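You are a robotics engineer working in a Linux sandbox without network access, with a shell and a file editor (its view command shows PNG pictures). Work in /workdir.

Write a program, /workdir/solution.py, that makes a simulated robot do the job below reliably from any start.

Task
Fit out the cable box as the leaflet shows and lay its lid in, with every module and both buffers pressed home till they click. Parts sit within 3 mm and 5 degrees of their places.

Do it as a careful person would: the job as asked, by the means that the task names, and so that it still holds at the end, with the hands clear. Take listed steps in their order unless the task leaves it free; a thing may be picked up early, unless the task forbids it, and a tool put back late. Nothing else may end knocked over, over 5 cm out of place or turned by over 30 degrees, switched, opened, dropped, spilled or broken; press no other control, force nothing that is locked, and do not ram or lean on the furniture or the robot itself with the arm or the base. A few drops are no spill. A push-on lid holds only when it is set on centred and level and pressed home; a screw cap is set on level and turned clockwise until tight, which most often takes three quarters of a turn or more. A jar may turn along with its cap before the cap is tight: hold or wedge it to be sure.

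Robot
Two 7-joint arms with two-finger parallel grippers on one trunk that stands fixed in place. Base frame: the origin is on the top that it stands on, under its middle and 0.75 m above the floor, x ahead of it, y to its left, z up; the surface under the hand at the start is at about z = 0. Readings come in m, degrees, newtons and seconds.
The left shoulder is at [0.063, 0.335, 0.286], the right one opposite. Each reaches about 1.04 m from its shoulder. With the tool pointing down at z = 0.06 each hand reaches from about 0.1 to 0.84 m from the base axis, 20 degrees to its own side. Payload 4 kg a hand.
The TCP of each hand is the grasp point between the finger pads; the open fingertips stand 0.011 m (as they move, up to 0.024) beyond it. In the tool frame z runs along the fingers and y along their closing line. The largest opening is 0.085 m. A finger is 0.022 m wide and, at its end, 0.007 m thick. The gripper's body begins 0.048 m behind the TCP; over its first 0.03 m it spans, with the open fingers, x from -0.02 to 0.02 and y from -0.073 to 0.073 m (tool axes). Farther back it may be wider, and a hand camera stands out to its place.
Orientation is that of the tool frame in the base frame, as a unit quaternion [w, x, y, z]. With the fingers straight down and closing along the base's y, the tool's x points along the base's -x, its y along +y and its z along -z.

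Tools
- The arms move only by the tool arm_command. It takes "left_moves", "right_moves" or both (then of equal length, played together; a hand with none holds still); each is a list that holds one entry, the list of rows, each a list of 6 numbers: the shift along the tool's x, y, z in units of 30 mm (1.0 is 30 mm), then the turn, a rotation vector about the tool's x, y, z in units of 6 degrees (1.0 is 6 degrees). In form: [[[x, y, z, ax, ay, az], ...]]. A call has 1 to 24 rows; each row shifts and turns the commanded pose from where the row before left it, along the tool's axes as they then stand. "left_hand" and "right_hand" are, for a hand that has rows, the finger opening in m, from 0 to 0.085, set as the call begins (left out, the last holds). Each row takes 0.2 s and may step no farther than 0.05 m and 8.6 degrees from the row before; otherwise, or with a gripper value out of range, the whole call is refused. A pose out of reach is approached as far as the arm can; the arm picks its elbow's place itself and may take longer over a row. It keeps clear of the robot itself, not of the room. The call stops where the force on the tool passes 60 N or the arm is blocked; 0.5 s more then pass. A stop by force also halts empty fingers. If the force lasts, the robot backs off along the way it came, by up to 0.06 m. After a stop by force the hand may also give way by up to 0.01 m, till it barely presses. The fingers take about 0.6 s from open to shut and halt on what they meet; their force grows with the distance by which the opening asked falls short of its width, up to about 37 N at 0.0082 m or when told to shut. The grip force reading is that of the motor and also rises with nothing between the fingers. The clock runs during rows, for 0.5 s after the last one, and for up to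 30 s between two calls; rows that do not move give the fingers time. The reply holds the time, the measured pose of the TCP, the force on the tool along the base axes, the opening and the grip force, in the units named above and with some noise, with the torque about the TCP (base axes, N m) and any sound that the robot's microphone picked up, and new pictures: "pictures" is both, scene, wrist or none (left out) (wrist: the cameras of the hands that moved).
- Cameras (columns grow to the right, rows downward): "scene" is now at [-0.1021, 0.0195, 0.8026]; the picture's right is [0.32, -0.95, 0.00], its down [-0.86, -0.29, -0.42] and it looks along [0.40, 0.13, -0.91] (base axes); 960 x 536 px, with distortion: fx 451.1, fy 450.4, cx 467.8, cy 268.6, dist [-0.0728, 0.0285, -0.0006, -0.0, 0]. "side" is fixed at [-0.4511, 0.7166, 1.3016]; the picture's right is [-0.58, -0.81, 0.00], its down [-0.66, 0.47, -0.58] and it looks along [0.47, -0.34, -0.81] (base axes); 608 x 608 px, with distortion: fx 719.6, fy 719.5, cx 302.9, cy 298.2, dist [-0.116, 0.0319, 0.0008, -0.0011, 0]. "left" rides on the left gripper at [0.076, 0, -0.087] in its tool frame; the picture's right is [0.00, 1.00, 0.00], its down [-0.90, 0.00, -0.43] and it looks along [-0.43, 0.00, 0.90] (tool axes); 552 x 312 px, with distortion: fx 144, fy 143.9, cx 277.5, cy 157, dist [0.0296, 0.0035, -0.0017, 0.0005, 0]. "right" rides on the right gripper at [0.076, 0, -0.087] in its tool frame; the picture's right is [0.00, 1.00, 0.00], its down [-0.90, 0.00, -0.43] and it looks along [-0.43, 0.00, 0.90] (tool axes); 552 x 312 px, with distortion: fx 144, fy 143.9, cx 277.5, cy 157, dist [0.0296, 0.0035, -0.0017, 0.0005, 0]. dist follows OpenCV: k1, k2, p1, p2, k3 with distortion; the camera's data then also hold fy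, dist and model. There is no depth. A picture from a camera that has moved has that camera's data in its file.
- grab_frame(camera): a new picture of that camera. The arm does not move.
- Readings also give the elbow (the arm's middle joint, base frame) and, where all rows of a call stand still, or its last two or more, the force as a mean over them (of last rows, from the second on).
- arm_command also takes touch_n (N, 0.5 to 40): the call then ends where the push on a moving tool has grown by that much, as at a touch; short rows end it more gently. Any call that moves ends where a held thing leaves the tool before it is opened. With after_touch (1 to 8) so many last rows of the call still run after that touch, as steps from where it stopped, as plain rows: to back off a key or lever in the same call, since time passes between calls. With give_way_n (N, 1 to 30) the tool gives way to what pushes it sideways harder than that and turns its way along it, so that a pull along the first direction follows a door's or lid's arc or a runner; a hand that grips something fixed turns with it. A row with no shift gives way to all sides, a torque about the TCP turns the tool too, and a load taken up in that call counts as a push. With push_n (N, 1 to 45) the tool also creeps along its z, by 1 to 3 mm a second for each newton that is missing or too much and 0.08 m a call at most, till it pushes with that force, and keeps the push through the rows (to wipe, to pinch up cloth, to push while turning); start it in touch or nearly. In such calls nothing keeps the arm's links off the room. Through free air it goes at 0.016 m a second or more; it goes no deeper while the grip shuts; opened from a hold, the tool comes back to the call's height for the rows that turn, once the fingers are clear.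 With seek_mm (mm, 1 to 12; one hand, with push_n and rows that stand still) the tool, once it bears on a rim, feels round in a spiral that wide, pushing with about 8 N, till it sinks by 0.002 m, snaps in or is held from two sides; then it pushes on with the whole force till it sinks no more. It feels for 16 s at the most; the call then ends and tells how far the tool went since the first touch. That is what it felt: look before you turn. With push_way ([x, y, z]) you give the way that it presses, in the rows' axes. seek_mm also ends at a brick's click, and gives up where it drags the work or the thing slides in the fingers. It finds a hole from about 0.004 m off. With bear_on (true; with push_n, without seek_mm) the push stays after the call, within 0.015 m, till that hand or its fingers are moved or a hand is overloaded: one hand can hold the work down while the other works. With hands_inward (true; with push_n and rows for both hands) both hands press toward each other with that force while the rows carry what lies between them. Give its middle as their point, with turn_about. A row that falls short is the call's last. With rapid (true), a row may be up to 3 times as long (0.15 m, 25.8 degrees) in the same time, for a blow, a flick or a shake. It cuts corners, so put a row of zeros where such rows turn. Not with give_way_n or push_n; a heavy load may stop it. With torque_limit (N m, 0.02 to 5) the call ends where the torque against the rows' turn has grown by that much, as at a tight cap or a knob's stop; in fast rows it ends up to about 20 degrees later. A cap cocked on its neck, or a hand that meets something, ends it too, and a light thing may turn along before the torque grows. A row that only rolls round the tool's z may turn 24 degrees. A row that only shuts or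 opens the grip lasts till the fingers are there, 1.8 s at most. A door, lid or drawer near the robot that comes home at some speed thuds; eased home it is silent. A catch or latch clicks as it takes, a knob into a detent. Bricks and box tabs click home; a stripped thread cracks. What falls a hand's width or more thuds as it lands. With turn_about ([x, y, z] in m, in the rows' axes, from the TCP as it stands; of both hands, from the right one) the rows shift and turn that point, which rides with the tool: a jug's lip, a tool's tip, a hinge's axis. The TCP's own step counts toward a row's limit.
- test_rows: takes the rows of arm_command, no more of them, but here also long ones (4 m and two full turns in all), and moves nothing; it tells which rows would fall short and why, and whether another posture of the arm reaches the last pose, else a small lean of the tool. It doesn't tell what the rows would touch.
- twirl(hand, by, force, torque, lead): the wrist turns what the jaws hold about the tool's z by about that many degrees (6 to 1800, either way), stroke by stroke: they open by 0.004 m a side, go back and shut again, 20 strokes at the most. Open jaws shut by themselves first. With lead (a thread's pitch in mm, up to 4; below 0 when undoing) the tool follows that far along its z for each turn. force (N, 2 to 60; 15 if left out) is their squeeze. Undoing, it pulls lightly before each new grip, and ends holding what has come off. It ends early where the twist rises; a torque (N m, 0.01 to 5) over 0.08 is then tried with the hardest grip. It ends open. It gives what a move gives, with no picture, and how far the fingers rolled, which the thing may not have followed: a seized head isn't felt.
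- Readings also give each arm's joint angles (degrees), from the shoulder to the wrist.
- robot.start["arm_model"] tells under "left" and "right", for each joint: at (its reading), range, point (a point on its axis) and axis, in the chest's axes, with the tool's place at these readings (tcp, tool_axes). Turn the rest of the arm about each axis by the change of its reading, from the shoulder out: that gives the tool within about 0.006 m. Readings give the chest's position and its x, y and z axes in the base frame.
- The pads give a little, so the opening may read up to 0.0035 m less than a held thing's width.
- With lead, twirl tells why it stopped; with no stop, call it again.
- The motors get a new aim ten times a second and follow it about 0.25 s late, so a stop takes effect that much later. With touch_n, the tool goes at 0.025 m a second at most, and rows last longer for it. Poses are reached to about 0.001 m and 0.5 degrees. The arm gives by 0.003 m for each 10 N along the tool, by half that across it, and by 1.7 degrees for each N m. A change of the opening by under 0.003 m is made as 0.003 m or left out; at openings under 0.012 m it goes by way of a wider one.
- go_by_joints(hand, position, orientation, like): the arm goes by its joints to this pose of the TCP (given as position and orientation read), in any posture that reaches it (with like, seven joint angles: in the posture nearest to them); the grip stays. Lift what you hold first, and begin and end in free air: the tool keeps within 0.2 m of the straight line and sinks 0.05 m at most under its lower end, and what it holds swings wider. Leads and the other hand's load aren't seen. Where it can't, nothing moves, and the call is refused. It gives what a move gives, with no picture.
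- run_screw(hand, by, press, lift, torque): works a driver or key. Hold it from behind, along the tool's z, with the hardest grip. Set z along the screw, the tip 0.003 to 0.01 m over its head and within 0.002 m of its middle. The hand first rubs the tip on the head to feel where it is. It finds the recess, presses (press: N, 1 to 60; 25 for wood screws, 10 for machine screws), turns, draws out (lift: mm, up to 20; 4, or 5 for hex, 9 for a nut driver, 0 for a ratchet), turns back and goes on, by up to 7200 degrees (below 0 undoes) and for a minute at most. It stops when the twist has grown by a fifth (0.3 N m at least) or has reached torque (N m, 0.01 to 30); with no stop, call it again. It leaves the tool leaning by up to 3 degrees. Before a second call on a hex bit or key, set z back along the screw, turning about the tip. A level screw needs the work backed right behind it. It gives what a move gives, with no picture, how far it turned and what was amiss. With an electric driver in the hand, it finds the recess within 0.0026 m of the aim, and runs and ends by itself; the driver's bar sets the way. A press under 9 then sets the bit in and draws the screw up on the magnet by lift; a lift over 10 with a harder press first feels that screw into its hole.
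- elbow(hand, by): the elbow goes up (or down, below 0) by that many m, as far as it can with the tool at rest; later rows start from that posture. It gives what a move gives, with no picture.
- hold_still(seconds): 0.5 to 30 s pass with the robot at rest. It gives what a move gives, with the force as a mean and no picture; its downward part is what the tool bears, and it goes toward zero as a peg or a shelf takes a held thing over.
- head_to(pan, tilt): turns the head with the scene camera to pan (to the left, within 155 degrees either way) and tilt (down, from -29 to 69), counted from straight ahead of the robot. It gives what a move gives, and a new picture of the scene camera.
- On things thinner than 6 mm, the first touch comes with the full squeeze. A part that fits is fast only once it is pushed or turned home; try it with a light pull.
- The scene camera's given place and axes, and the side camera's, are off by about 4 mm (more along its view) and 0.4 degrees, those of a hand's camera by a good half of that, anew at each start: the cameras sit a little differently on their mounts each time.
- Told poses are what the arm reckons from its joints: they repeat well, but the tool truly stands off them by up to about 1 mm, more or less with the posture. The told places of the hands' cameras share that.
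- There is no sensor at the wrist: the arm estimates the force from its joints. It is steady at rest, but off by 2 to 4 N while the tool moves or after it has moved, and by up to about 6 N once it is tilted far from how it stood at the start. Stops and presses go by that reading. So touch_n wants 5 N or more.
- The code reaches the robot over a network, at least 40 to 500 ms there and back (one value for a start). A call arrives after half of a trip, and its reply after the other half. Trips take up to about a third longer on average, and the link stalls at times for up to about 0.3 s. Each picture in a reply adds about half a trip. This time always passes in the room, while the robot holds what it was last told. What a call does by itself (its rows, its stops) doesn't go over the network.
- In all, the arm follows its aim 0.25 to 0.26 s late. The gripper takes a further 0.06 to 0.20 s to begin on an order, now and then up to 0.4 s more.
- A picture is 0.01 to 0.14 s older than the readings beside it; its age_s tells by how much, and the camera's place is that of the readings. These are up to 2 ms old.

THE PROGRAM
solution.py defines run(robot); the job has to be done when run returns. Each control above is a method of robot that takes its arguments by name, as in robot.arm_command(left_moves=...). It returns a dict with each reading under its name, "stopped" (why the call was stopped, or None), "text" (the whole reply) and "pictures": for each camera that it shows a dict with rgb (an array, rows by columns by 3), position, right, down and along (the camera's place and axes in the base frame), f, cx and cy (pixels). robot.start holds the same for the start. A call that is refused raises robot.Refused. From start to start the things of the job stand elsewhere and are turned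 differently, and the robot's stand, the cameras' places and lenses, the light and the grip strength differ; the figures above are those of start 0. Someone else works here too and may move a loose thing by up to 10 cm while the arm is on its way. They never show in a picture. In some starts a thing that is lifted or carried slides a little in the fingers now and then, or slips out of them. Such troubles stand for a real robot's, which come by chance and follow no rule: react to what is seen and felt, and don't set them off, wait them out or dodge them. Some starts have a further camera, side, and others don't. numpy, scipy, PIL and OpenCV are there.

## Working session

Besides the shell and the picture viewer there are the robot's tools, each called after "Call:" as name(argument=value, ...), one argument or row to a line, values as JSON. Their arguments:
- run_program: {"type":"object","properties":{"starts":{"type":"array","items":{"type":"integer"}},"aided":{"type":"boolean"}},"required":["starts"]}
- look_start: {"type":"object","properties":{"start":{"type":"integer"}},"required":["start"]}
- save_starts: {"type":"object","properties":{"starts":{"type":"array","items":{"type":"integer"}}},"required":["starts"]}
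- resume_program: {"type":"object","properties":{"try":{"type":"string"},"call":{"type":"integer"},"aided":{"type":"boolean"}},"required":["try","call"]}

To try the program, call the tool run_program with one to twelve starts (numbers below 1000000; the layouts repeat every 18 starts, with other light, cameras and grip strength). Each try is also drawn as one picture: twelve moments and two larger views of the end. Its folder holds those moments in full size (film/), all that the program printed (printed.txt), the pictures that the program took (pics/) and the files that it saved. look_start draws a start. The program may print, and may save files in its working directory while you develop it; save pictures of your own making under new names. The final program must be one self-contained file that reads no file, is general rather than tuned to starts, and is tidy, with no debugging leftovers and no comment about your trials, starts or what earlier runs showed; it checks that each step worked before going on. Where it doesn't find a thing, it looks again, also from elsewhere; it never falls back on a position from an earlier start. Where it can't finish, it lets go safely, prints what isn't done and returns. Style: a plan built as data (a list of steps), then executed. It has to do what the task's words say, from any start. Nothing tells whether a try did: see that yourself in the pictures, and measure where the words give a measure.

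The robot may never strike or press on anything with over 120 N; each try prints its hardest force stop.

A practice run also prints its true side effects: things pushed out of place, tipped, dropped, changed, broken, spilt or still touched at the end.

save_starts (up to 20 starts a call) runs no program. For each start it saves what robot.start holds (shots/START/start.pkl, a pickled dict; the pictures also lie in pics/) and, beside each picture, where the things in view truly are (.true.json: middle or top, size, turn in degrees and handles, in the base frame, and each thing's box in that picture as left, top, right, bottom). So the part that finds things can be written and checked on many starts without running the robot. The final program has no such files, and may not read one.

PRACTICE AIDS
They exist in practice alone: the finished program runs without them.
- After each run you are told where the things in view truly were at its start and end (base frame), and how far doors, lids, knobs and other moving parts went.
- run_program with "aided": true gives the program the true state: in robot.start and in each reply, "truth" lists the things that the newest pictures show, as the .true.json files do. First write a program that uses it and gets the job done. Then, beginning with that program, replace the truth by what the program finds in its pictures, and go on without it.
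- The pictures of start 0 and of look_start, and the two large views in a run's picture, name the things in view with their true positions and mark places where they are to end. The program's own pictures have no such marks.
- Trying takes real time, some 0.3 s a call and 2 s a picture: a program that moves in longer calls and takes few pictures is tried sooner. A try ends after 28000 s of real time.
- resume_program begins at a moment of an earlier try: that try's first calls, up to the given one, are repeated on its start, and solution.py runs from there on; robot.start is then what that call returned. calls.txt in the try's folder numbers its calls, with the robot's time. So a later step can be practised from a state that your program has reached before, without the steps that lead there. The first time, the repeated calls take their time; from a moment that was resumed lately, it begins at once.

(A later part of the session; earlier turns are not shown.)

```bash
cd /workdir && cat src/52_bench.py src/55_arm.py src/70_grasps.py
```

```text
# ---------------------------------------------------------------- what is known of the table

TABLE_X, TABLE_Y = (-0.6, 0.6), (-0.7, 0.1)


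@dataclass(eq=False)
class Thing:
    kind: Kind
    place: np.ndarray = field(default_factory=pose)
    found: bool = False
    fitted: bool = False

    @property
    def shape(self):
        return self.kind.shape

    @property
    def middle(self):
        return carry(self.place, self.shape.middle)


class Bench:
    """The table and the things on it. The table's extent is counted from the leaflet."""

    def __init__(self, kinds):
        self.things = [Thing(kind, fitted=kind is BOX) for kind in kinds]
        self.leaflet = None
        self.height = 0.0
        self.mounts = defaultdict(pose)

    @property
    def floor(self):
        """How low the arms may go: a thing that is not found may stand anywhere."""
        return self.height + 2.5 * max((thing.shape.middle[2] for thing in self.things if not thing.found), default=0)

    @property
    def host(self):
        """The box or, once it is on, the frame."""
        return self.the(FRAME if self.the(FRAME).fitted else BOX)

    def the(self, kind):
        return next(thing for thing in self.things if thing.kind is kind)

    def known(self, but=()):
        return [thing for thing in self.things if thing.found and thing not in but]

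    def company(self, thing):
        """A thing and all that moves with it."""
        return [other for other in self.things if other is thing or (other.fitted and thing.fitted)]

    def solids(self, but=()):
        return joined(thing.shape.solids.moved(thing.place) for thing in self.known(but))

    def furniture(self):
        return Solids() if self.leaflet is None else (LEAFLET_SOLIDS + WALL).moved(self.leaflet)

    def chart(self, cell, border=0.0):
        return Chart(self.leaflet, np.add(TABLE_X, (border, -border)), np.add(TABLE_Y, (border, -border)), cell)

    def move(self, thing, place):
        change = place @ inverse(thing.place)
        for other in self.company(thing):
            other.place, other.found = place if other is thing else change @ other.place, True

    def lose(self, thing):
        for other in self.company(thing):
            other.found = False

    def level(self, height):
        """Note the table's height; all things go up or down with it."""
        for thing in self.known():
            thing.place = raised(thing.place, height - self.height)
        self.height = height
# ---------------------------------------------------------------- the robot

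WIDE_OPEN = 0.085
STILL = [0.0] * 6
TOUCH = 6


class Slipped(Trouble):
    """The held thing has left the fingers."""


class Body:
    """The link to the robot, its newest readings and its cameras."""

    def __init__(self, robot, bench):
        self.robot, self.bench, self.reading, self.clicks = robot, bench, robot.start, 0
        chest = pose(robot.start["chest position"], np.transpose(robot.start["chest axes"]))
        self.arms = [Arm(name, Chain(robot.start["arm_model"][name], chest), self) for name in HANDS]
        self.fixed_cameras = [camera for camera in robot.start["pictures"] if camera not in HANDS]

    def call(self, control, **arguments):
        try:
            reply = getattr(self.robot, control)(**arguments)
        except self.robot.Refused as refusal:
            raise Trouble(f"the robot refused {control}: {refusal}") from None
        if "left_position" in reply:
            self.reading = reply
        self.clicks += any(line.startswith("heard") and ("snap" in line or "click" in line)
                           for line in reply["text"].splitlines())
        return reply

    def stand(self):
        return MAST + joined(foot_solids(arm.chain) for arm in self.arms)

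    def blinds(self, but=()):
        """What stands on the table and may hide things."""
        return self.stand() + LEAFLET_SOLIDS.moved(self.bench.leaflet) + self.bench.solids(but)

    def free_arms(self):
        """The arms that may move: while one holds a thing, only that one."""
        return [arm for arm in self.arms if not arm.other.held]

    def views(self, reply):
        robot = self.stand() + joined(arm.solids() for arm in self.arms)
        return [View(camera, picture, self.bench.mounts, robot) for camera, picture in reply["pictures"].items()]

    def overview(self):
        """New views of the cameras that stand in the room."""
        return [view for camera in self.fixed_cameras for view in self.views(self.call("grab_frame", camera=camera))]


class Arm:
    """One arm with its gripper. While it works, the other stands upright and out of the way."""

    def __init__(self, name, chain, body):
        self.name, self.chain, self.body = name, chain, body
        self.held = self.hold = self.grasp = None
        self.failures = []

    def read(self, name):
        return np.array(self.body.reading[f"{self.name}_{name}"])

    @property
    def tool(self):
        return pose(self.read("position"), Rotation.from_quat(np.roll(self.read("orientation"), -1)).as_matrix())

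    @property
    def opening(self):
        return float(np.clip(self.read("grip_width"), 0, WIDE_OPEN))

    @property
    def other(self):
        return next(arm for arm in self.body.arms if arm is not self)

    @property
    def parked(self):
        return self.tool[2, 3] > 1.1

    def solids(self):
        return link_solids(self.chain, self.read("joint angles")) + hand_solids(self.opening).moved(self.tool)

    def clearance(self, without=None, other=None):
        """The room as this arm finds it without a thing, and with the other arm parked unless its solids are given."""
        bench, idle = self.body.bench, self.other
        other = other or link_solids(idle.chain, idle.read("joint angles") if idle.parked else idle.parking())
        moving = without or self.held
        room = (self.body.stand() + other + bench.furniture() + bench.solids(bench.company(moving) if moving else ()))
        load = self.held.shape.solids.moved(self.hold) if self.held else Solids()
        return Clearance(self.chain, room, bench.floor, hand_solids(self.opening) + load)

    def misgivings(self, tool):
        """A cost for each time that work has failed in about this pose."""
        return sum(1.5 for failure in self.failures if apart(failure, tool) < 0.02
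                   and np.trace(failure[:3, :3].T @ tool[:3, :3]) > 2.85)

    def parking(self):
        """The nearest upright posture that is well clear of the wall."""
        now, bench = self.read("joint angles"), self.body.bench
        postures = np.array([folded(swing, fold, np.clip(now[6], -90, 90))
                             for fold in UPRIGHT_FOLDS for swing in range(-150, 151, 15)])
        gaps = Clearance(self.chain, MAST + bench.furniture(), bench.floor, hand_solids(WIDE_OPEN)).of_arm(postures)
        return postures[np.argmin(np.abs(postures[:, 0] - now[0]) + 3 * postures[:, 1] - 30 * gaps / MM)]

    def command(self, control, **arguments):
        reply = self.body.call(control, **arguments)
        if self.held:
            self.body.bench.move(self.held, self.tool @ self.hold)
            narrowed = self.grasp.width - self.opening > min(6 * MM, 0.6 * self.grasp.width)
            if narrowed or "left the tool" in (reply["stopped"] or ""):
                name, self.held = self.held.kind.name, None
                raise Slipped(f"the {name} slipped out of the fingers")
        return reply

    def rows(self, rows, opening=None, **options):
        if opening is not None:
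            options[f"{self.name}_hand"] = float(np.clip(opening, 0, WIDE_OPEN))
        return self.command("arm_command", **{f"{self.name}_moves": [rows]}, **options)

    def rows_by(self, goals, step):
        """The rows that lead straight from pose to pose."""
        tools = [self.tool]
        for goal in goals:
            tools += between(tools[-1], goal, step, 6)
        return [np.append(within(last, new[:3, 3]) / (30 * MM), twist(last, new) / 6).tolist()
                for last, new in zip(tools, tools[1:])]

    def reaches(self, goals):
        reply = self.body.call("test_rows", **{f"{self.name}_moves": [self.rows_by(goals, 20 * MM)[:24]]})
        return "fall short" not in reply["text"]

    def glide(self, goal, step=12 * MM, **options):
        """Move the tool straight to a pose, in rows of at most this step. Tells whether it was stopped."""
        rows = self.rows_by([goal], step)
        return any(self.rows(rows[first:first + 24], **options)["stopped"] for first in range(0, len(rows), 24))

    def feel(self, goal, step=1.5 * MM):
        """Glide towards a pose till the tool meets something. Tells whether it did, as two stops in one place show."""
        stop = None
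        while self.glide(goal, step, touch_n=TOUCH):
            if stop is not None and apart(stop, self.tool) < 0.8 * MM:
                return True
            stop = self.tool
        return False

    def press(self, force):
        self.glide(raised(self.tool, -force * 0.9 * MM), force * 0.05 * MM, touch_n=force)

    def seek(self):
        """Feel round for the opening that the held thing is to sink into. Tells whether it sank."""
        height = self.tool[2, 3]
        self.rows([STILL] * 2, push_n=10, seek_mm=4, push_way=(-self.tool[2, :3]).tolist())
        return self.tool[2, 3] < height - 1.5 * MM

    def spread(self, opening):
        self.rows([STILL], opening)

    def release(self, opening):
        self.held = None
        self.spread(opening)

    def look(self):
        return self.body.views(self.rows([STILL], pictures="wrist"))[0]

    def park(self):
        if not self.parked:
            self.follow(self.parking())

    def travel(self, posture):
        self.other.park()
        self.follow(posture)

    def follow(self, goal):
        """Go to a posture by a route that is clear of everything known."""
        route = self.clearance(other=self.other.solids()).route(self.read("joint angles"), goal)
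        for start, end in zip(route, route[1:]):
            self.hop(start, end)

    def hop(self, start, end):
        """Move the joints evenly, in pieces along which the tool keeps near a straight line."""
        tools = self.chain.forward(np.linspace(start, end, 9))[0]
        path = tools[:, :3, 3]
        sag = min(path[0, 2], path[-1, 2]) - path[:, 2].min()
        if np.linalg.norm(path - np.linspace(path[0], path[-1], 9), axis=1).max() > 0.16 or sag > 0.03:
            self.hop(start, (start + end) / 2)
            self.hop((start + end) / 2, end)
            return
        orientation = np.roll(Rotation.from_matrix(tools[-1, :3, :3]).as_quat(), 1)
        reply = self.command("go_by_joints", hand=self.name, position=path[-1].tolist(),
                             orientation=orientation.tolist(), like=end.tolist())
        if reply["stopped"]:
            raise Trouble(f"the {self.name} arm was stopped on its way: {reply['stopped']}")
# ---------------------------------------------------------------- choosing grasps

LEAD = 60 * MM
MOUTH = 6 * MM
STEEPEST = 63


@dataclass(eq=False)
class Approach:
    """How an arm comes to a part at a place: from its hover along the lead to the mouth, and from there straight down."""
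    arm: Arm
    grasp: Grasp
    like: np.ndarray
    stroke: np.ndarray
    opening: float
    posture: np.ndarray
    cost: float

    def poses(self, place):
        """The tool at the hover, at the mouth and on the part, for a part that lies about as planned."""
        tool = place @ self.like @ self.grasp.tool
        return [pose(stop[:3, 3] - self.stroke[-1, :3, 3]) @ tool for stop in self.stroke[::2]]


def approaches(arms, thing, place, grasps, entry=0.0, laden=True):
    """The best approach for each arm and grasp that can get at a thing in a place, and take it along if laden."""
    options = [(grasp, like, place @ like @ grasp.tool) for grasp in grasps for like in thing.shape.likes]
    options = [option for option in options if -option[2][2, 2] > np.cos(np.radians(STEEPEST))]
    found = []
    for width in {grasp.width for grasp, _, _ in options}:
        shut = hand_solids(width)
        clear = [(grasp, like, tool) for grasp, like, tool in options
                 if grasp.width == width and shut.bottoms(tool) > arms[0].body.bench.height + 0.3 * MM]
        found += [approach for arm in arms if clear for approach in weighed(arm, thing, place, clear, entry, laden)]
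    return {(approach.arm, approach.grasp): approach for approach in sorted(found, key=lambda approach: -approach.cost)}


def weighed(arm, thing, place, options, entry, laden):
    """The approaches that an arm can make for grasps of one width, with their costs."""
    picks, strokes = [], []
    for grasp, like, tool in options:
        mouth = raised(tool, entry + MOUTH)
        for way in [np.array([0, 0, 1])] + [-tool[:3, 2]] * bool(tool[2, 2] > -0.9):
            picks.append((grasp, like))
            strokes.append([pose(way * LEAD) @ mouth, pose(way * LEAD / 2) @ mouth, mouth, raised(tool, entry / 2), tool])
    strokes, clearance = np.array(strokes), arm.clearance(without=thing)
    postures, costs = clearance.postures(strokes[:, ::2])
    costs += 4 * (1 + strokes[:, -1, 2, 2]) + [0.5 * grasp.cost + arm.misgivings(stroke[-1])
                                                for (grasp, _), stroke in zip(picks, strokes)]
    usable = np.flatnonzero(np.isfinite(costs))
    if laden:
        lifted = np.tile(place, (len(usable), 2, 1, 1))
        lifted[..., :3, 3] += strokes[usable, :2, :3, 3] - strokes[usable, -1:, :3, 3]
        usable = usable[thing.shape.solids.gaps_to(clearance.room, lifted).min(1) > 3 * MM]
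    room = clearance.room + thing.shape.solids.moved(place)
    for rank, spare in enumerate(picks[0][0].spares):
        opening = picks[0][0].width + spare * MM
        gaps = hand_solids(opening).gaps_to(room, strokes[usable], 8 * MM).min(1)
        for index, gap in zip(usable, gaps):
            if gap > 1.2 * MM:
                yield Approach(arm, *picks[index], strokes[index], opening, postures[index],
                               costs[index] + 0.1 * rank + 1.5 * ramp(gap, 7 * MM, MM) ** 2)
        usable = usable[(gaps < 5 * MM) & (gaps > -6 * MM)]


def free_spots(body, thing):
    """Points of the table with room round them; those that both arms reach well come first."""
    bench = body.bench
    points = bench.chart(0.02, 0.1).points(bench.height).reshape(-1, 3)
    room = body.blinds(bench.company(thing)).gaps(points + (0, 0, 15 * MM)) - thing.shape.radius
    strain = np.max([np.abs(np.linalg.norm((points - arm.chain.shoulder)[:, :2], axis=1) - 0.47) for arm in body.arms], 0)
    spots = []
    for index in np.argsort(np.maximum(strain, 0.15) - np.minimum(room, 0.12)):
        if room[index] > 25 * MM and all(np.linalg.norm(points[index] - spot) > 0.09 for spot in spots):
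            spots.append(points[index])
    return spots


def stopovers(thing, spot):
    """Poses in which a part can be laid down at a spot, to be taken up again in another way."""
    rests = thing.shape.rests
    righted = abs(thing.place[2, 2] - rests[0][2, 2]) < 0.3
    return [pose(spot) @ turn(z=yaw) @ rest for rest in (rests[:1] if righted else rests[:-1])
            for yaw in range(0, 180 if rest[2, 2] > 0.9 and len(thing.shape.likes) > 1 else 360, 45)]


def best_pair(takes, gives):
    """The cheapest two approaches, one of each kind, that share arm and grasp, with their cost."""
    return min(((takes[key].cost + gives[key].cost + 2, takes[key], gives[key]) for key in takes if key in gives),
               key=lambda entry: entry[0], default=(np.inf, None, None))


def next_move(body, thing, seat, entry):
    """The first leg of the best way to bring a thing to its seat: how to take it, how to give it and where."""
    def ways(place, height=0.0):
        return approaches(body.arms, thing, place, thing.shape.grasps, height)

    places = [thing.place, seat]
    stands = [ways(thing.place, entry * (apart(thing.place, seat) < entry + MOUTH)), ways(seat, entry)]
    if not all(stands):
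        raise Trouble(f"no hand can get at {'the seat of ' * bool(stands[0])}the {thing.kind.name}")
    for tried, spot in enumerate(free_spots(body, thing)[:14] + [None]):
        costs = np.array([[best_pair(takes, gives)[0] for gives in stands] for takes in stands])
        lengths, onward = dijkstra(costs, indices=1, return_predecessors=True)
        if spot is None or lengths[0] < 5.5 + 1.5 * tried:
            break
        places += stopovers(thing, spot)
        stands += [ways(place) for place in places[len(stands):]]
    if np.isinf(lengths[0]):
        raise Trouble(f"there is no way to bring the {thing.kind.name} to its seat")
    return *best_pair(stands[0], stands[onward[0]])[1:], places[onward[0]]


def box_shift(body, steps):
    """How to take the box and where to shift it so that the hands get at the seats; (None, None) if it is to stay."""
    bench, box = body.bench, body.bench.the(BOX)
    start, room = box.place, body.blinds(bench.company(box))

    def handy(step, place):
        bench.move(box, place)
        ways = approaches(body.arms, Thing(step.kind), place @ step.seat, step.kind.shape.grasps, step.entry)
        bench.move(box, start)
        return any(way.cost < 3.2 for way in ways.values())

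    def ways(place):
        return approaches(body.arms, box, place, box.shape.grasps, 30 * MM, laden=False)

    awkward = [step for step in steps if not handy(step, start)]
    places = np.array([start @ pose(spoke * length) @ turn(z=yaw)
                       for yaw in (0, 12, -12, 24, -24) for length in (0.044, 0.025) for spoke in spokes(12)])
    ways_there = np.array([between(start, place, apart(start, place) / 3.5, 90) for place in places])
    corners = np.array([within(bench.leaflet, carry(place, box.shape.corners))[:, :2] for place in places])
    clear = ((box.shape.solids.gaps_to(room, ways_there) > np.array([1, 2, 4, 12]) * MM).all(1)
             & (corners > (TABLE_X[0], TABLE_Y[0])).all((1, 2)) & (corners[..., 0] < TABLE_X[1]).all(1))
    for place in places[clear] if awkward else ():
        if all(handy(step, place) for step in awkward + steps):
            cost, take, _ = best_pair(ways(start), ways(place))
            if np.isfinite(cost):
                return take, place
    return None, None
```

```bash
cd /workdir && cat src/64_scout.py src/35_fit.py src/30_view.py dev/harness.py
```

```text
# ---------------------------------------------------------------- keeping track of things

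SURE, LIKELY = 0.46, 0.38
BORNE_OUT = 0.4


class Scout:
    """Finds the things and keeps their places up to date."""

    def __init__(self, body):
        self.body, self.bench, self.views = body, body.bench, []

    def take_stock(self):
        body, bench = self.body, self.bench
        self.find_table()
        self.views = body.overview()
        self.views += survey(body, self.views)
        for thing in bench.things:
            if thing.kind is BOX:
                guess = Evidence(bench, self.views, body.blinds()).large(BOX, play((10, 10, 10), (0, 0, 10)))
                self.note(thing, guess)
            else:
                self.find(thing, self.views)
            if not thing.kind.colour:
                self.calibrate(3 * MM)

    def find_table(self):
        """Find the leaflet, which tells where the wall and the table's edges are, and park the arms."""
        body, bench = self.body, self.bench
        views = body.views(body.reading)
        bench.leaflet = find_leaflet(views)
        for arm, angle in itertools.product(body.arms, (90, -90, -90, 90)):
            if bench.leaflet is None:
                arm.glide(arm.tool @ turn(z=angle))
                views.append(arm.look())
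                bench.leaflet = find_leaflet(views)
        if bench.leaflet is None:
            raise Trouble("the leaflet is not to be seen")
        for arm in sorted(body.arms, key=lambda arm: abs(arm.tool[1, 3])):
            arm.park()

    def calibrate(self, lift=0.0):
        """Fit the cameras' mounts and all things together; with lift also the table's height."""
        bench, things = self.bench, self.bench.known()
        guesses = [Guess(thing.shape, thing.place, LEVEL, self.body.blinds([thing])) for thing in things]
        for thing, guess in zip(things, adjust(guesses, self.views, WIDE, bench.mounts, lift)):
            thing.place = guess.place
        bench.height = bench.the(BOX).place[2, 3]
        board = raised(bench.leaflet, bench.height - bench.leaflet[2, 3]) @ LEAFLET_BOARD
        sheet = fit(LEAFLET_SHEET, board, self.views, LEVEL, bench.solids(), (8, 8) + WIDE)
        if sheet.support > BORNE_OUT:
            bench.leaflet = sheet.place @ inverse(LEAFLET_BOARD)

    def find(self, thing, views):
        """Search views for a thing that lies anywhere on the table. Tells whether it was found."""
        bench, kind = self.bench, thing.kind
        blinds = self.body.blinds(bench.company(thing))
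        evidence = Evidence(bench, views, blinds)
        if not kind.colour:
            guess = evidence.large(kind, LEVEL, thing.place[2, 3] - bench.height if thing.fitted else 0.0)
            return self.note(thing, guess, guess.support > 0.35)
        guesses = []
        for spot in evidence.spots(kind)[:16]:
            guesses += evidence.resting(kind, spot)
            if guesses and guesses[-1].score > SURE + 0.04:
                return self.note(thing, guesses[-1])
        for rough in sorted(guesses, key=lambda guess: -guess.score)[:4]:
            spot = carry(rough.place, kind.shape.middle)
            closer = Evidence(bench, close_views(self.body, spot, kind.shape.radius, blinds), blinds)
            if any(self.note(thing, guess, guess.score > SURE) for guess in closer.resting(kind, spot)):
                return True
        return False

    def locate(self, thing):
        """Look closely at a thing. Where it is not, search for it, nearby at first and then all over the table."""
        if thing.found and self.examine(thing):
            return
        for around in (thing.middle, None, None):
            self.bench.lose(thing)
            if self.find(thing, survey(self.body, around=around) + self.body.overview()) and self.examine(thing):
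                return
        raise Trouble(f"the {thing.kind.name} is not to be found")

    def examine(self, thing):
        """Look closely at where a thing should be. Tells whether it is there or just beside."""
        bench, kind, shape = self.bench, thing.kind, thing.shape
        views = close_views(self.body, thing.middle, shape.radius, self.body.blinds(bench.company(thing)))
        aloft = shape.solids.bottoms(thing.place) > bench.height + 2 * MM and not thing.fitted
        if aloft:
            self.refit(bench.host, views)
        evidence = Evidence(bench, views, self.body.blinds(bench.company(thing)))
        if not evidence.views:
            return False
        guesses = [evidence.hunt(kind, [thing.place] * 24, FREE if aloft else LEVEL, evidence.views, 3 * MM)]
        if kind.colour and (guesses[0].score < SURE + 0.1 or kind is BUFFER) and not aloft:
            guesses += evidence.resting(kind, thing.middle)
        guess = max(guesses, key=lambda guess: guess.score)
        if kind.marks:
            guess.place = max(guess.place, guess.place @ turn(z=90), key=lambda place: evidence.marked(kind, place))
        return self.note(thing, guess, guess.score > LIKELY)

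    def refit(self, thing, views):
        """Note a level thing's place as these views show it. Gives False where they show that it is not there."""
        blinds = self.body.blinds([thing])
        if thing.kind is BUFFER:
            evidence = Evidence(self.bench, views, blinds)
            views = evidence.nearest(thing.middle, 2)
            guess = views and evidence.hunt(BUFFER, [thing.place] * 24, LEVEL, views, 1.5 * MM)
            return not views or self.note(thing, guess, guess.score > LIKELY)
        guess = max((fit(thing.shape, thing.place, views, freedom, blinds, reaches)
                     for freedom, reaches in ((STEADY, FINE), (LEVEL, WIDE))),
                    key=lambda guess: guess.support + 0.03 * (guess.play is STEADY))
        return guess.shown < 15 or self.note(thing, guess, guess.support > BORNE_OUT)

    def study_hold(self, arm, views):
        """Note how the held thing sits in the fingers, which may have let it slide."""
        shape, place, blinds = arm.held.shape, arm.held.place, self.body.blinds(self.bench.company(arm.held))
        firm = fit(shape, place, views, play((0.7, 0.7, 0.4), (0.3, 0.5, 0.5), arm.tool), blinds, (3,) + FINE)
        slid = max((fit(shape, arm.tool @ shift(x * MM, 0, z * MM) @ arm.hold, views,
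                        play((4, 0.7, 4), (0.3, 5, 0.5), arm.tool), blinds, WIDE[2:])
                    for x, z in itertools.product((0, -4, 4), (0, -3, 4))), key=lambda guess: guess.support)
        guess = slid if slid.support > firm.support + 0.08 else firm
        if self.note(arm.held, guess, guess.support > 0.3):
            arm.hold = inverse(arm.tool) @ guess.place

    def note(self, thing, guess, good=True):
        if good:
            self.bench.move(thing, guess.place)
        return good
# ---------------------------------------------------------------- fitting shapes to the edges in pictures

CAMERA_PLAY = np.array([3 * MM] * 3 + [np.radians(0.4)] * 3)
# How many pixels off an edge is looked for, round by round.
FINE, WIDE = (2, 1.5, 1.5), (6, 5, 4, 3, 2, 1.5, 1.5)


def play(shifts, turns, frame=pose()):
    """How far a pose may give along and about the axes of a frame, in millimetres and degrees."""
    return np.kron(np.eye(2), frame[:3, :3]) * np.concatenate([np.multiply(shifts, MM), np.radians(turns)])


STEADY, LEVEL, FREE = play((1, 1, 0), (0, 0, 1)), play((10, 10, 0), (0, 0, 10)), play((10, 10, 10), (10, 10, 10))


def nudged(place, pivot, change):
    return pose(pivot + change[:3]) @ turn(*np.degrees(change[3:])) @ pose(-pivot) @ place


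class Sighting:
    """The edges of a part that one view should show."""

    def __init__(self, shape, place, view, blinds):
        points = carry(place, shape.edges[:, 0])
        shown = view.frames(points)
        shown[shown] = shape.showing(within(place, view.eye), shape.edges[shown])
        shown[shown] = ~(blinds.hide(view.eye, points[shown], 2 * MM) | view.robot.hide(view.eye, points[shown]))
        self.view, self.edges = view, shape.edges[shown]

    def measure(self, place, reach):
        """For each edge sample: its point, the pixels by which a metre's shift moves it across, the pixels by
        which the picture's edge lies off it, its weight, and how clear that edge is."""
        points = carry(place, self.edges[:, 0])
        pixels = self.view.pixels(points)
        slopes = (self.view.pixels(points[:, None] + np.eye(3) * MM) - pixels[:, None]) / MM
        stretch = np.einsum("ni,nij->nj", self.edges[:, 1] @ place[:3, :3].T, slopes) * EDGE_STEP
        along = unit(stretch)
        across = along[:, ::-1] * (-1, 1)
        misses, clear = self.nearest_edges(pixels, along, across, reach)
        weights = np.minimum(np.linalg.norm(stretch, axis=1) / 3, 1)
        pairs = KDTree(pixels).query_pairs(4, output_type="ndarray").T
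        spacing = np.abs(((pixels[pairs[0]] - pixels[pairs[1]]) * across[pairs[0]]).sum(1))
        parallel = np.abs((along[pairs[0]] * along[pairs[1]]).sum(1)) > 0.95
        weights[pairs[:, parallel & (spacing > 0.6) & (spacing < 3)]] *= 0.25
        return points, np.einsum("nij,nj->ni", slopes, across), misses, weights, clear

    def nearest_edges(self, pixels, along, across, reach):
        steps = np.arange(-reach - 1.25, reach + 1.3, 0.5)
        strips = (pixels[:, None, None] + across[:, None, None] * steps[:, None, None]
                  + along[:, None, None] * np.array([-1.2, 0, 1.2])[:, None])
        profiles = sample(self.view.rgb, strips).mean(2)
        rises = np.linalg.norm(profiles[:, 3:] - profiles[:, :-3], axis=2)
        before, rise, after, offsets = rises[:, :-2], rises[:, 1:-1], rises[:, 2:], steps[1:-4] + 0.75
        peaks = rise * ((rise > before) & (rise >= after))
        best = np.arange(len(pixels)), (peaks * np.exp(-(offsets / reach) ** 2)).argmax(1)
        bend = np.minimum(before - 2 * rise + after, -1e-6)
        return offsets[best[1]] + ((before - after) / bend)[best] / 4, np.clip(peaks[best] / self.view.noise - 1, 0, 1)


@dataclass(eq=False)
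class Guess:
    """A pose of a shape, with the share of its edges that the pictures bear out and how much of them they show."""
    shape: Shape
    place: np.ndarray
    play: np.ndarray
    blinds: Solids
    support: float = 0.0
    shown: float = 0.0
    score: float = 0.0


def adjust(guesses, views, reaches, mounts=None, lift=0.0):
    """Move the guesses onto the edges in the views; with mounts the cameras give too, with lift the table does."""
    cameras = sorted({view.camera for view in views}) if mounts is not None else []
    sightings = [(index, guess, Sighting(guess.shape, guess.place, view, guess.blinds))
                 for index, guess in enumerate(guesses) for view in views]
    sightings = [entry for entry in sightings if len(entry[2].edges) > 3]
    total = np.zeros((len(guesses) + len(cameras) + 1, 6))
    for reach in reaches if sightings else ():
        levers, offsets, trusts, tallies = [], [], [], np.zeros((len(guesses), 2))
        for index, guess, sighting in sightings:
            points, pulls, misses, weights, clear = sighting.measure(guess.place, reach)
            lever, view = np.zeros((len(points), *total.shape)), sighting.view
            arms = points - carry(guess.place, guess.shape.middle)
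            lever[:, index] = np.hstack([pulls, np.cross(arms, pulls)]) @ guess.play
            lever[:, -1, 0] = pulls[:, 2] * lift
            if cameras:
                pulls = pulls @ view.place[:3, :3]
                lever[:, len(guesses) + cameras.index(view.camera)] = -CAMERA_PLAY * np.hstack(
                    [pulls, np.cross(within(view.place, points), pulls)])
            levers.append(lever.reshape(len(points), -1))
            offsets.append(misses)
            trusts.append(weights * clear)
            tallies[index] += (weights * clear * np.exp(-(misses / 1.1) ** 4)).sum(), weights.sum()
        step = robust_step(np.vstack(levers), np.concatenate(offsets), np.concatenate(trusts), total.ravel(), reach / 3)
        step = step.reshape(total.shape)
        total += step
        for guess, change, (borne, shown) in zip(guesses, step, tallies):
            moved = nudged(guess.place, carry(guess.place, guess.shape.middle), guess.play @ change)
            guess.place, guess.support, guess.shown = raised(moved, step[-1, 0] * lift), borne / (shown + 1), shown
        for camera, change in zip(cameras, step[len(guesses):]):
            mounts[camera] = mounts[camera] @ nudged(pose(), np.zeros(3), change * CAMERA_PLAY)
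    return guesses


def robust_step(levers, offsets, trusts, so_far, scale):
    """The least-squares step that explains the offsets, heeding far-off ones little and keeping the total small."""
    step = np.zeros(len(so_far))
    for width in scale * np.array([3, 2, 1, 1]):
        weighted = levers.T * (trusts / (1 + ((offsets - levers @ step) / width) ** 2))
        step = np.linalg.solve(weighted @ levers + np.eye(len(step)), weighted @ offsets - so_far)
    return step


def fit(shape, place, views, freedom, blinds, reaches):
    return adjust([Guess(shape, place, freedom, blinds)], views, reaches)[0]
# ---------------------------------------------------------------- pictures

DEPTH_STEP = 4


class View:
    """One picture, with its camera's place and with the robot as it stood in it."""

    def __init__(self, camera, picture, mounts, robot):
        self.camera, self.rgb, self.mounts = camera, picture["rgb"], mounts
        self.told = pose(picture["position"], np.transpose([picture["right"], picture["down"], picture["along"]]))
        self.focal = np.array([picture["f"], picture.get("fy", picture["f"])])
        self.centre = np.array([picture["cx"], picture["cy"]])
        self.distortion = np.array(picture.get("dist", np.zeros(5)), float)
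        self.robot = Solids((place, half, radius + MM) for place, half, radius in robot.parts)

    @property
    def place(self):
        return self.told @ self.mounts[self.camera]

    @property
    def eye(self):
        return self.place[:3, 3]

    def pixels(self, points):
        x, y, depth = np.moveaxis(within(self.place, points).astype(np.float32), -1, 0)
        depth = np.maximum(depth, 1e-6)
        x, y = np.clip(x / depth, -4, 4), np.clip(y / depth, -4, 4)
        k1, k2, p1, p2, k3, fx, fy, cx, cy = np.concatenate([self.distortion, self.focal, self.centre]).tolist()
        square = x * x + y * y
        scale = 1 + square * (k1 + square * (k2 + square * k3)) + 2 * (p1 * y + p2 * x)
        return np.stack([fx * (x * scale + p2 * square) + cx, fy * (y * scale + p1 * square) + cy], -1)

    def grain(self, points):
        """The size of a pixel at these points."""
        return np.linalg.norm(np.asarray(points) - self.eye, axis=-1) / self.focal[0]

    def depths(self, solids):
        """A coarse picture of the distance to the solids."""
        rows, columns = np.mgrid[:self.rgb.shape[0]:DEPTH_STEP, :self.rgb.shape[1]:DEPTH_STEP]
        bent = (np.stack([columns, rows], -1) - self.centre) / self.focal
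        straight = cv2.undistortPoints(bent.reshape(-1, 1, 2), np.eye(3), self.distortion).reshape(bent.shape)
        rays = unit(np.dstack([straight, np.ones(rows.shape)])) @ self.place[:3, :3].T
        depths = np.minimum(solids.reach(self.eye, rays), 9).astype(np.float32)
        depths[[0, -1]] = depths[:, [0, -1]] = 0
        return depths

    @cached_property
    def robot_depths(self):
        return cv2.erode(self.depths(self.robot), np.ones((3, 3)))

    def frames(self, points):
        pixels = self.pixels(points)
        return ((pixels > 4) & (pixels < np.array(self.rgb.shape[1::-1]) - 5)).all(-1)

    def sees(self, points, depths=None, pixels=None):
        """Whether the points lie in the picture, and before the robot or whatever the depths show."""
        depths = self.robot_depths if depths is None else depths
        pixels = self.pixels(points) if pixels is None else pixels
        return ((points - self.eye) ** 2).sum(-1) < sample(depths, pixels / DEPTH_STEP, cv2.INTER_NEAREST) ** 2

    def shades(self):
        return np.log(cv2.GaussianBlur(self.rgb.astype(np.float32), (0, 0), 0.7) + 12)

    @cached_property
    def ridges(self):
        return ridges(self.shades())

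    @cached_property
    def noise(self):
        """The step in colour that the picture's grain alone may bring about."""
        smooth = cv2.blur(self.rgb.astype(np.float32), (1, 3))
        return 2 + 2 * float(np.percentile(np.linalg.norm(smooth[:, 2:] - smooth[:, :-2], axis=2), 35))


def ridges(shades, counted=Ellipsis):
    """The edges in a picture: at each pixel a vector up to 1 long, at twice the angle of the edge."""
    across, down = cv2.Scharr(shades, -1, 1, 0), cv2.Scharr(shades, -1, 0, 1)
    energy = (across ** 2 + down ** 2).sum(2)
    level = cv2.dilate(energy, np.ones((3, 3))) + 5 * np.percentile(energy[counted], 40) + 0.3
    return np.dstack([(down ** 2 - across ** 2).sum(2) / level, -2 * (across * down).sum(2) / level])


def sample(image, pixels, mode=cv2.INTER_LINEAR):
    grid = np.asarray(pixels, np.float32).reshape(len(pixels), -1, 2)
    return cv2.remap(image, grid, None, mode).reshape(np.shape(pixels)[:-1] + image.shape[2:])


def as_complex(pairs):
    return pairs[..., 0] + 1j * pairs[..., 1]


class Chart:
    """A level grid over the table, on which many views are laid together."""

    def __init__(self, frame, x, y, cell):
        self.frame, self.cell = frame, cell
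        self.grid = carry(frame, np.stack(np.meshgrid(np.arange(*x, cell), np.arange(*y, cell), 0.0), -1)[:, :, 0])

    def points(self, height):
        return self.grid * (1, 1, 0) + (0, 0, height)

    def sweep(self, layers, turning, step):
        """For each heading, the level pose at which a pattern fits best; the best of them come first.

        A layer is a map, the pattern's points in it and their values. Values turn `turning` times with the pattern.
        """
        size = self.grid.shape[:2]
        padded = [fft.next_fast_len(side + int(0.25 / self.cell)) for side in size]
        spectra = [fft.fft2(values.astype(np.complex64), padded) for values, _, _ in layers]
        found = []
        for yaw in np.arange(0, 360, step):
            total = 0
            for spectrum, (_, points, values) in zip(spectra, layers):
                columns, rows, _ = np.round(carry(turn(z=yaw), points) / self.cell).astype(int).T
                pattern = np.zeros(padded, np.complex64)
                np.add.at(pattern, (rows, columns), values * np.exp(1j * turning * np.radians(yaw)))
                total = total + spectrum * fft.fft2(pattern).conj()
            scores = fft.ifft2(total).real[:size[0], :size[1]]
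            cell = np.unravel_index(scores.argmax(), size)
            found.append((scores[cell], pose(self.grid[cell], (self.frame @ turn(z=yaw))[:3, :3])))
        return [place for _, place in sorted(found, key=lambda entry: -entry[0])]
import pickle as _pickle, time as _time, os as _os
_LOG = open("log.txt", "w"); _T0 = _time.process_time(); _N = [0, 0]
def say(*a): print(*a, file=_LOG, flush=True)
def P(T):
    if T is None: return "None"
    return "(%.1f %.1f %.1f | yaw %.1f tilt %.1f)" % (*T[:3, 3] * 1000, heading(T[:, 1]) - 90, np.degrees(np.arccos(np.clip(abs(T[2, 2]), -1, 1))))
_call = Body.call
def _logged(self, control, **kw):
    hand = kw.get("hand") or ("left" if "left_moves" in kw else "right")
    short = {k: (len(v[0]) if k.endswith("moves") else np.round(v, 3 if k != "like" else 0).tolist() if not isinstance(v, str) else v) for k, v in kw.items() if k not in ("position", "orientation")}
    try: r = _call(self, control, **kw)
    except Trouble as e:
        say("   c", control, short, "REFUSED", e); raise
    _N[0] += 1
    if r.get("truth"): self.truth = r["truth"]
    extra = [l for l in r["text"].split("\n") if l.startswith("heard")]
    if "left_position" in r:
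        a = self.arms[HANDS.index(hand)]
        say("   c%d t%.0f cpu%.0f" % (_N[0], r["t"], _time.process_time() - _T0), control[:3], short, P(a.tool), "q", a.read("joint angles").round().astype(int).tolist(), "F", r[hand + "_ft_force"], "w%.1f" % (r[hand + "_grip_width"] * 1000), extra or "", (r["stopped"] or "")[:150], [l for l in r["text"].split("\n") if "sank" in l or "felt" in l or "spiral" in l] if "seek_mm" in kw else "")
    else: say("   c%d" % _N[0], control, short, r["text"][:200] if control == "test_rows" else "")
    return r
Body.call = _logged
_views = Body.views
def _kept(self, reply):
    vs = _views(self, reply)
    for v in vs:
        v.number = _N[1]; _N[1] += 1
        meta = dict(tools={a.name: a.tool for a in self.arms}, openings={a.name: a.opening for a in self.arms}, call=_N[0], height=self.bench.height, leaflet=self.bench.leaflet,
                    things=[(t.kind.name, t.place if t.found else None, t.fitted) for t in self.bench.things], truth=reply.get("truth"), holds={a.name: (a.held.kind.name, a.hold) for a in self.arms if a.held})
        with open("views.pkl", "ab") as f: _pickle.dump(({**{k: x for k, x in v.__dict__.items()}, "mounts": dict(v.mounts), "robot": v.robot.parts}, meta), f)
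        say("   view", v.number, v.camera)
    return vs
Body.views = _kept
_note = Scout.note
def _noted(self, thing, guess, good=True):
    say(" note", thing.kind.name, P(guess.place), "sup %.2f shown %.0f score %.2f" % (guess.support, guess.shown, guess.score), "ok" if good else "REJECTED")
    return _note(self, thing, guess, good)
Scout.note = _noted
_cal = Scout.calibrate
def _calibrated(self, lift=0.0):
    _cal(self, lift); say(" cal h %.1f" % (self.bench.height * 1000), {c: np.r_[m[:3, 3] * 1000, twist(pose(), m)].round(2).tolist() for c, m in self.bench.mounts.items() if c in HANDS})
Scout.calibrate = _calibrated
cv2.setNumThreads(1)
_next = next_move
def next_move(body, thing, seat, entry):
    t = _time.process_time(); take, give, place = _next(body, thing, seat, entry)
    say(" move", thing.kind.name, take.arm.name, "SEAT" if place is seat else "via " + P(place), "take %.1f %s op%.0f" % (take.cost, P(take.stroke[-1]), take.opening * 1e3), "give %.1f %s op%.0f" % (give.cost, P(give.stroke[-1]), give.opening * 1e3), "%.1fs" % (_time.process_time() - t))
    return take, give, place
_misfit = misfit
def misfit(part, seat):
    m = _misfit(part, seat)
    if m[0] < .03: say(" misfit", part.kind.name, "aside %.1f high %.1f askew %.1f" % (m[0] * 1e3, m[1] * 1e3, m[2]))
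    return m
_study = Scout.study_hold
def _studied(self, arm, views):
    _study(self, arm, views); n = inverse(arm.grasp.tool); m = arm.held.shape.middle
    say(" hold", ((carry(arm.hold, m) - carry(n, m)) * 1e3).round(1), (n[:3, :3] @ twist(n, arm.hold)).round(1))
Scout.study_hold = _studied
_enter = Fitter.enter
def _entered(self, arm, way, step):
    r = _enter(self, arm, way, step); say(" entered", r, (within(self.seat(step), arm.held.place[:3, 3]) * 1e3).round(1)); return r
Fitter.enter = _entered
_prepare = Fitter.prepare
def _prepared(self):
    _prepare(self); b = self.bench
    _pickle.dump(([(x.kind.name, x.place if x.found else None) for x in b.things], dict(b.mounts), b.height, b.leaflet), open('stock.pkl', 'wb'))
Fitter.prepare = _prepared
_carry = Fitter.carry_out
def _carried(self, step):
    b = self.bench; say("STEP", step.words, "call", _N[0])
    _pickle.dump(([(x.place, x.found, x.fitted) for x in b.things], dict(b.mounts), b.height, b.leaflet, _N[0]), open('state%d.pkl' % PLAN.index(step), 'wb'))
    _carry(self, step)
Fitter.carry_out = _carried
import builtins as _b
def print(*a):
    say("PRINT", *a)
    if not a[0].startswith(("Done", "Not done")) or "lid" in a[0]: _b.print(*a)
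```

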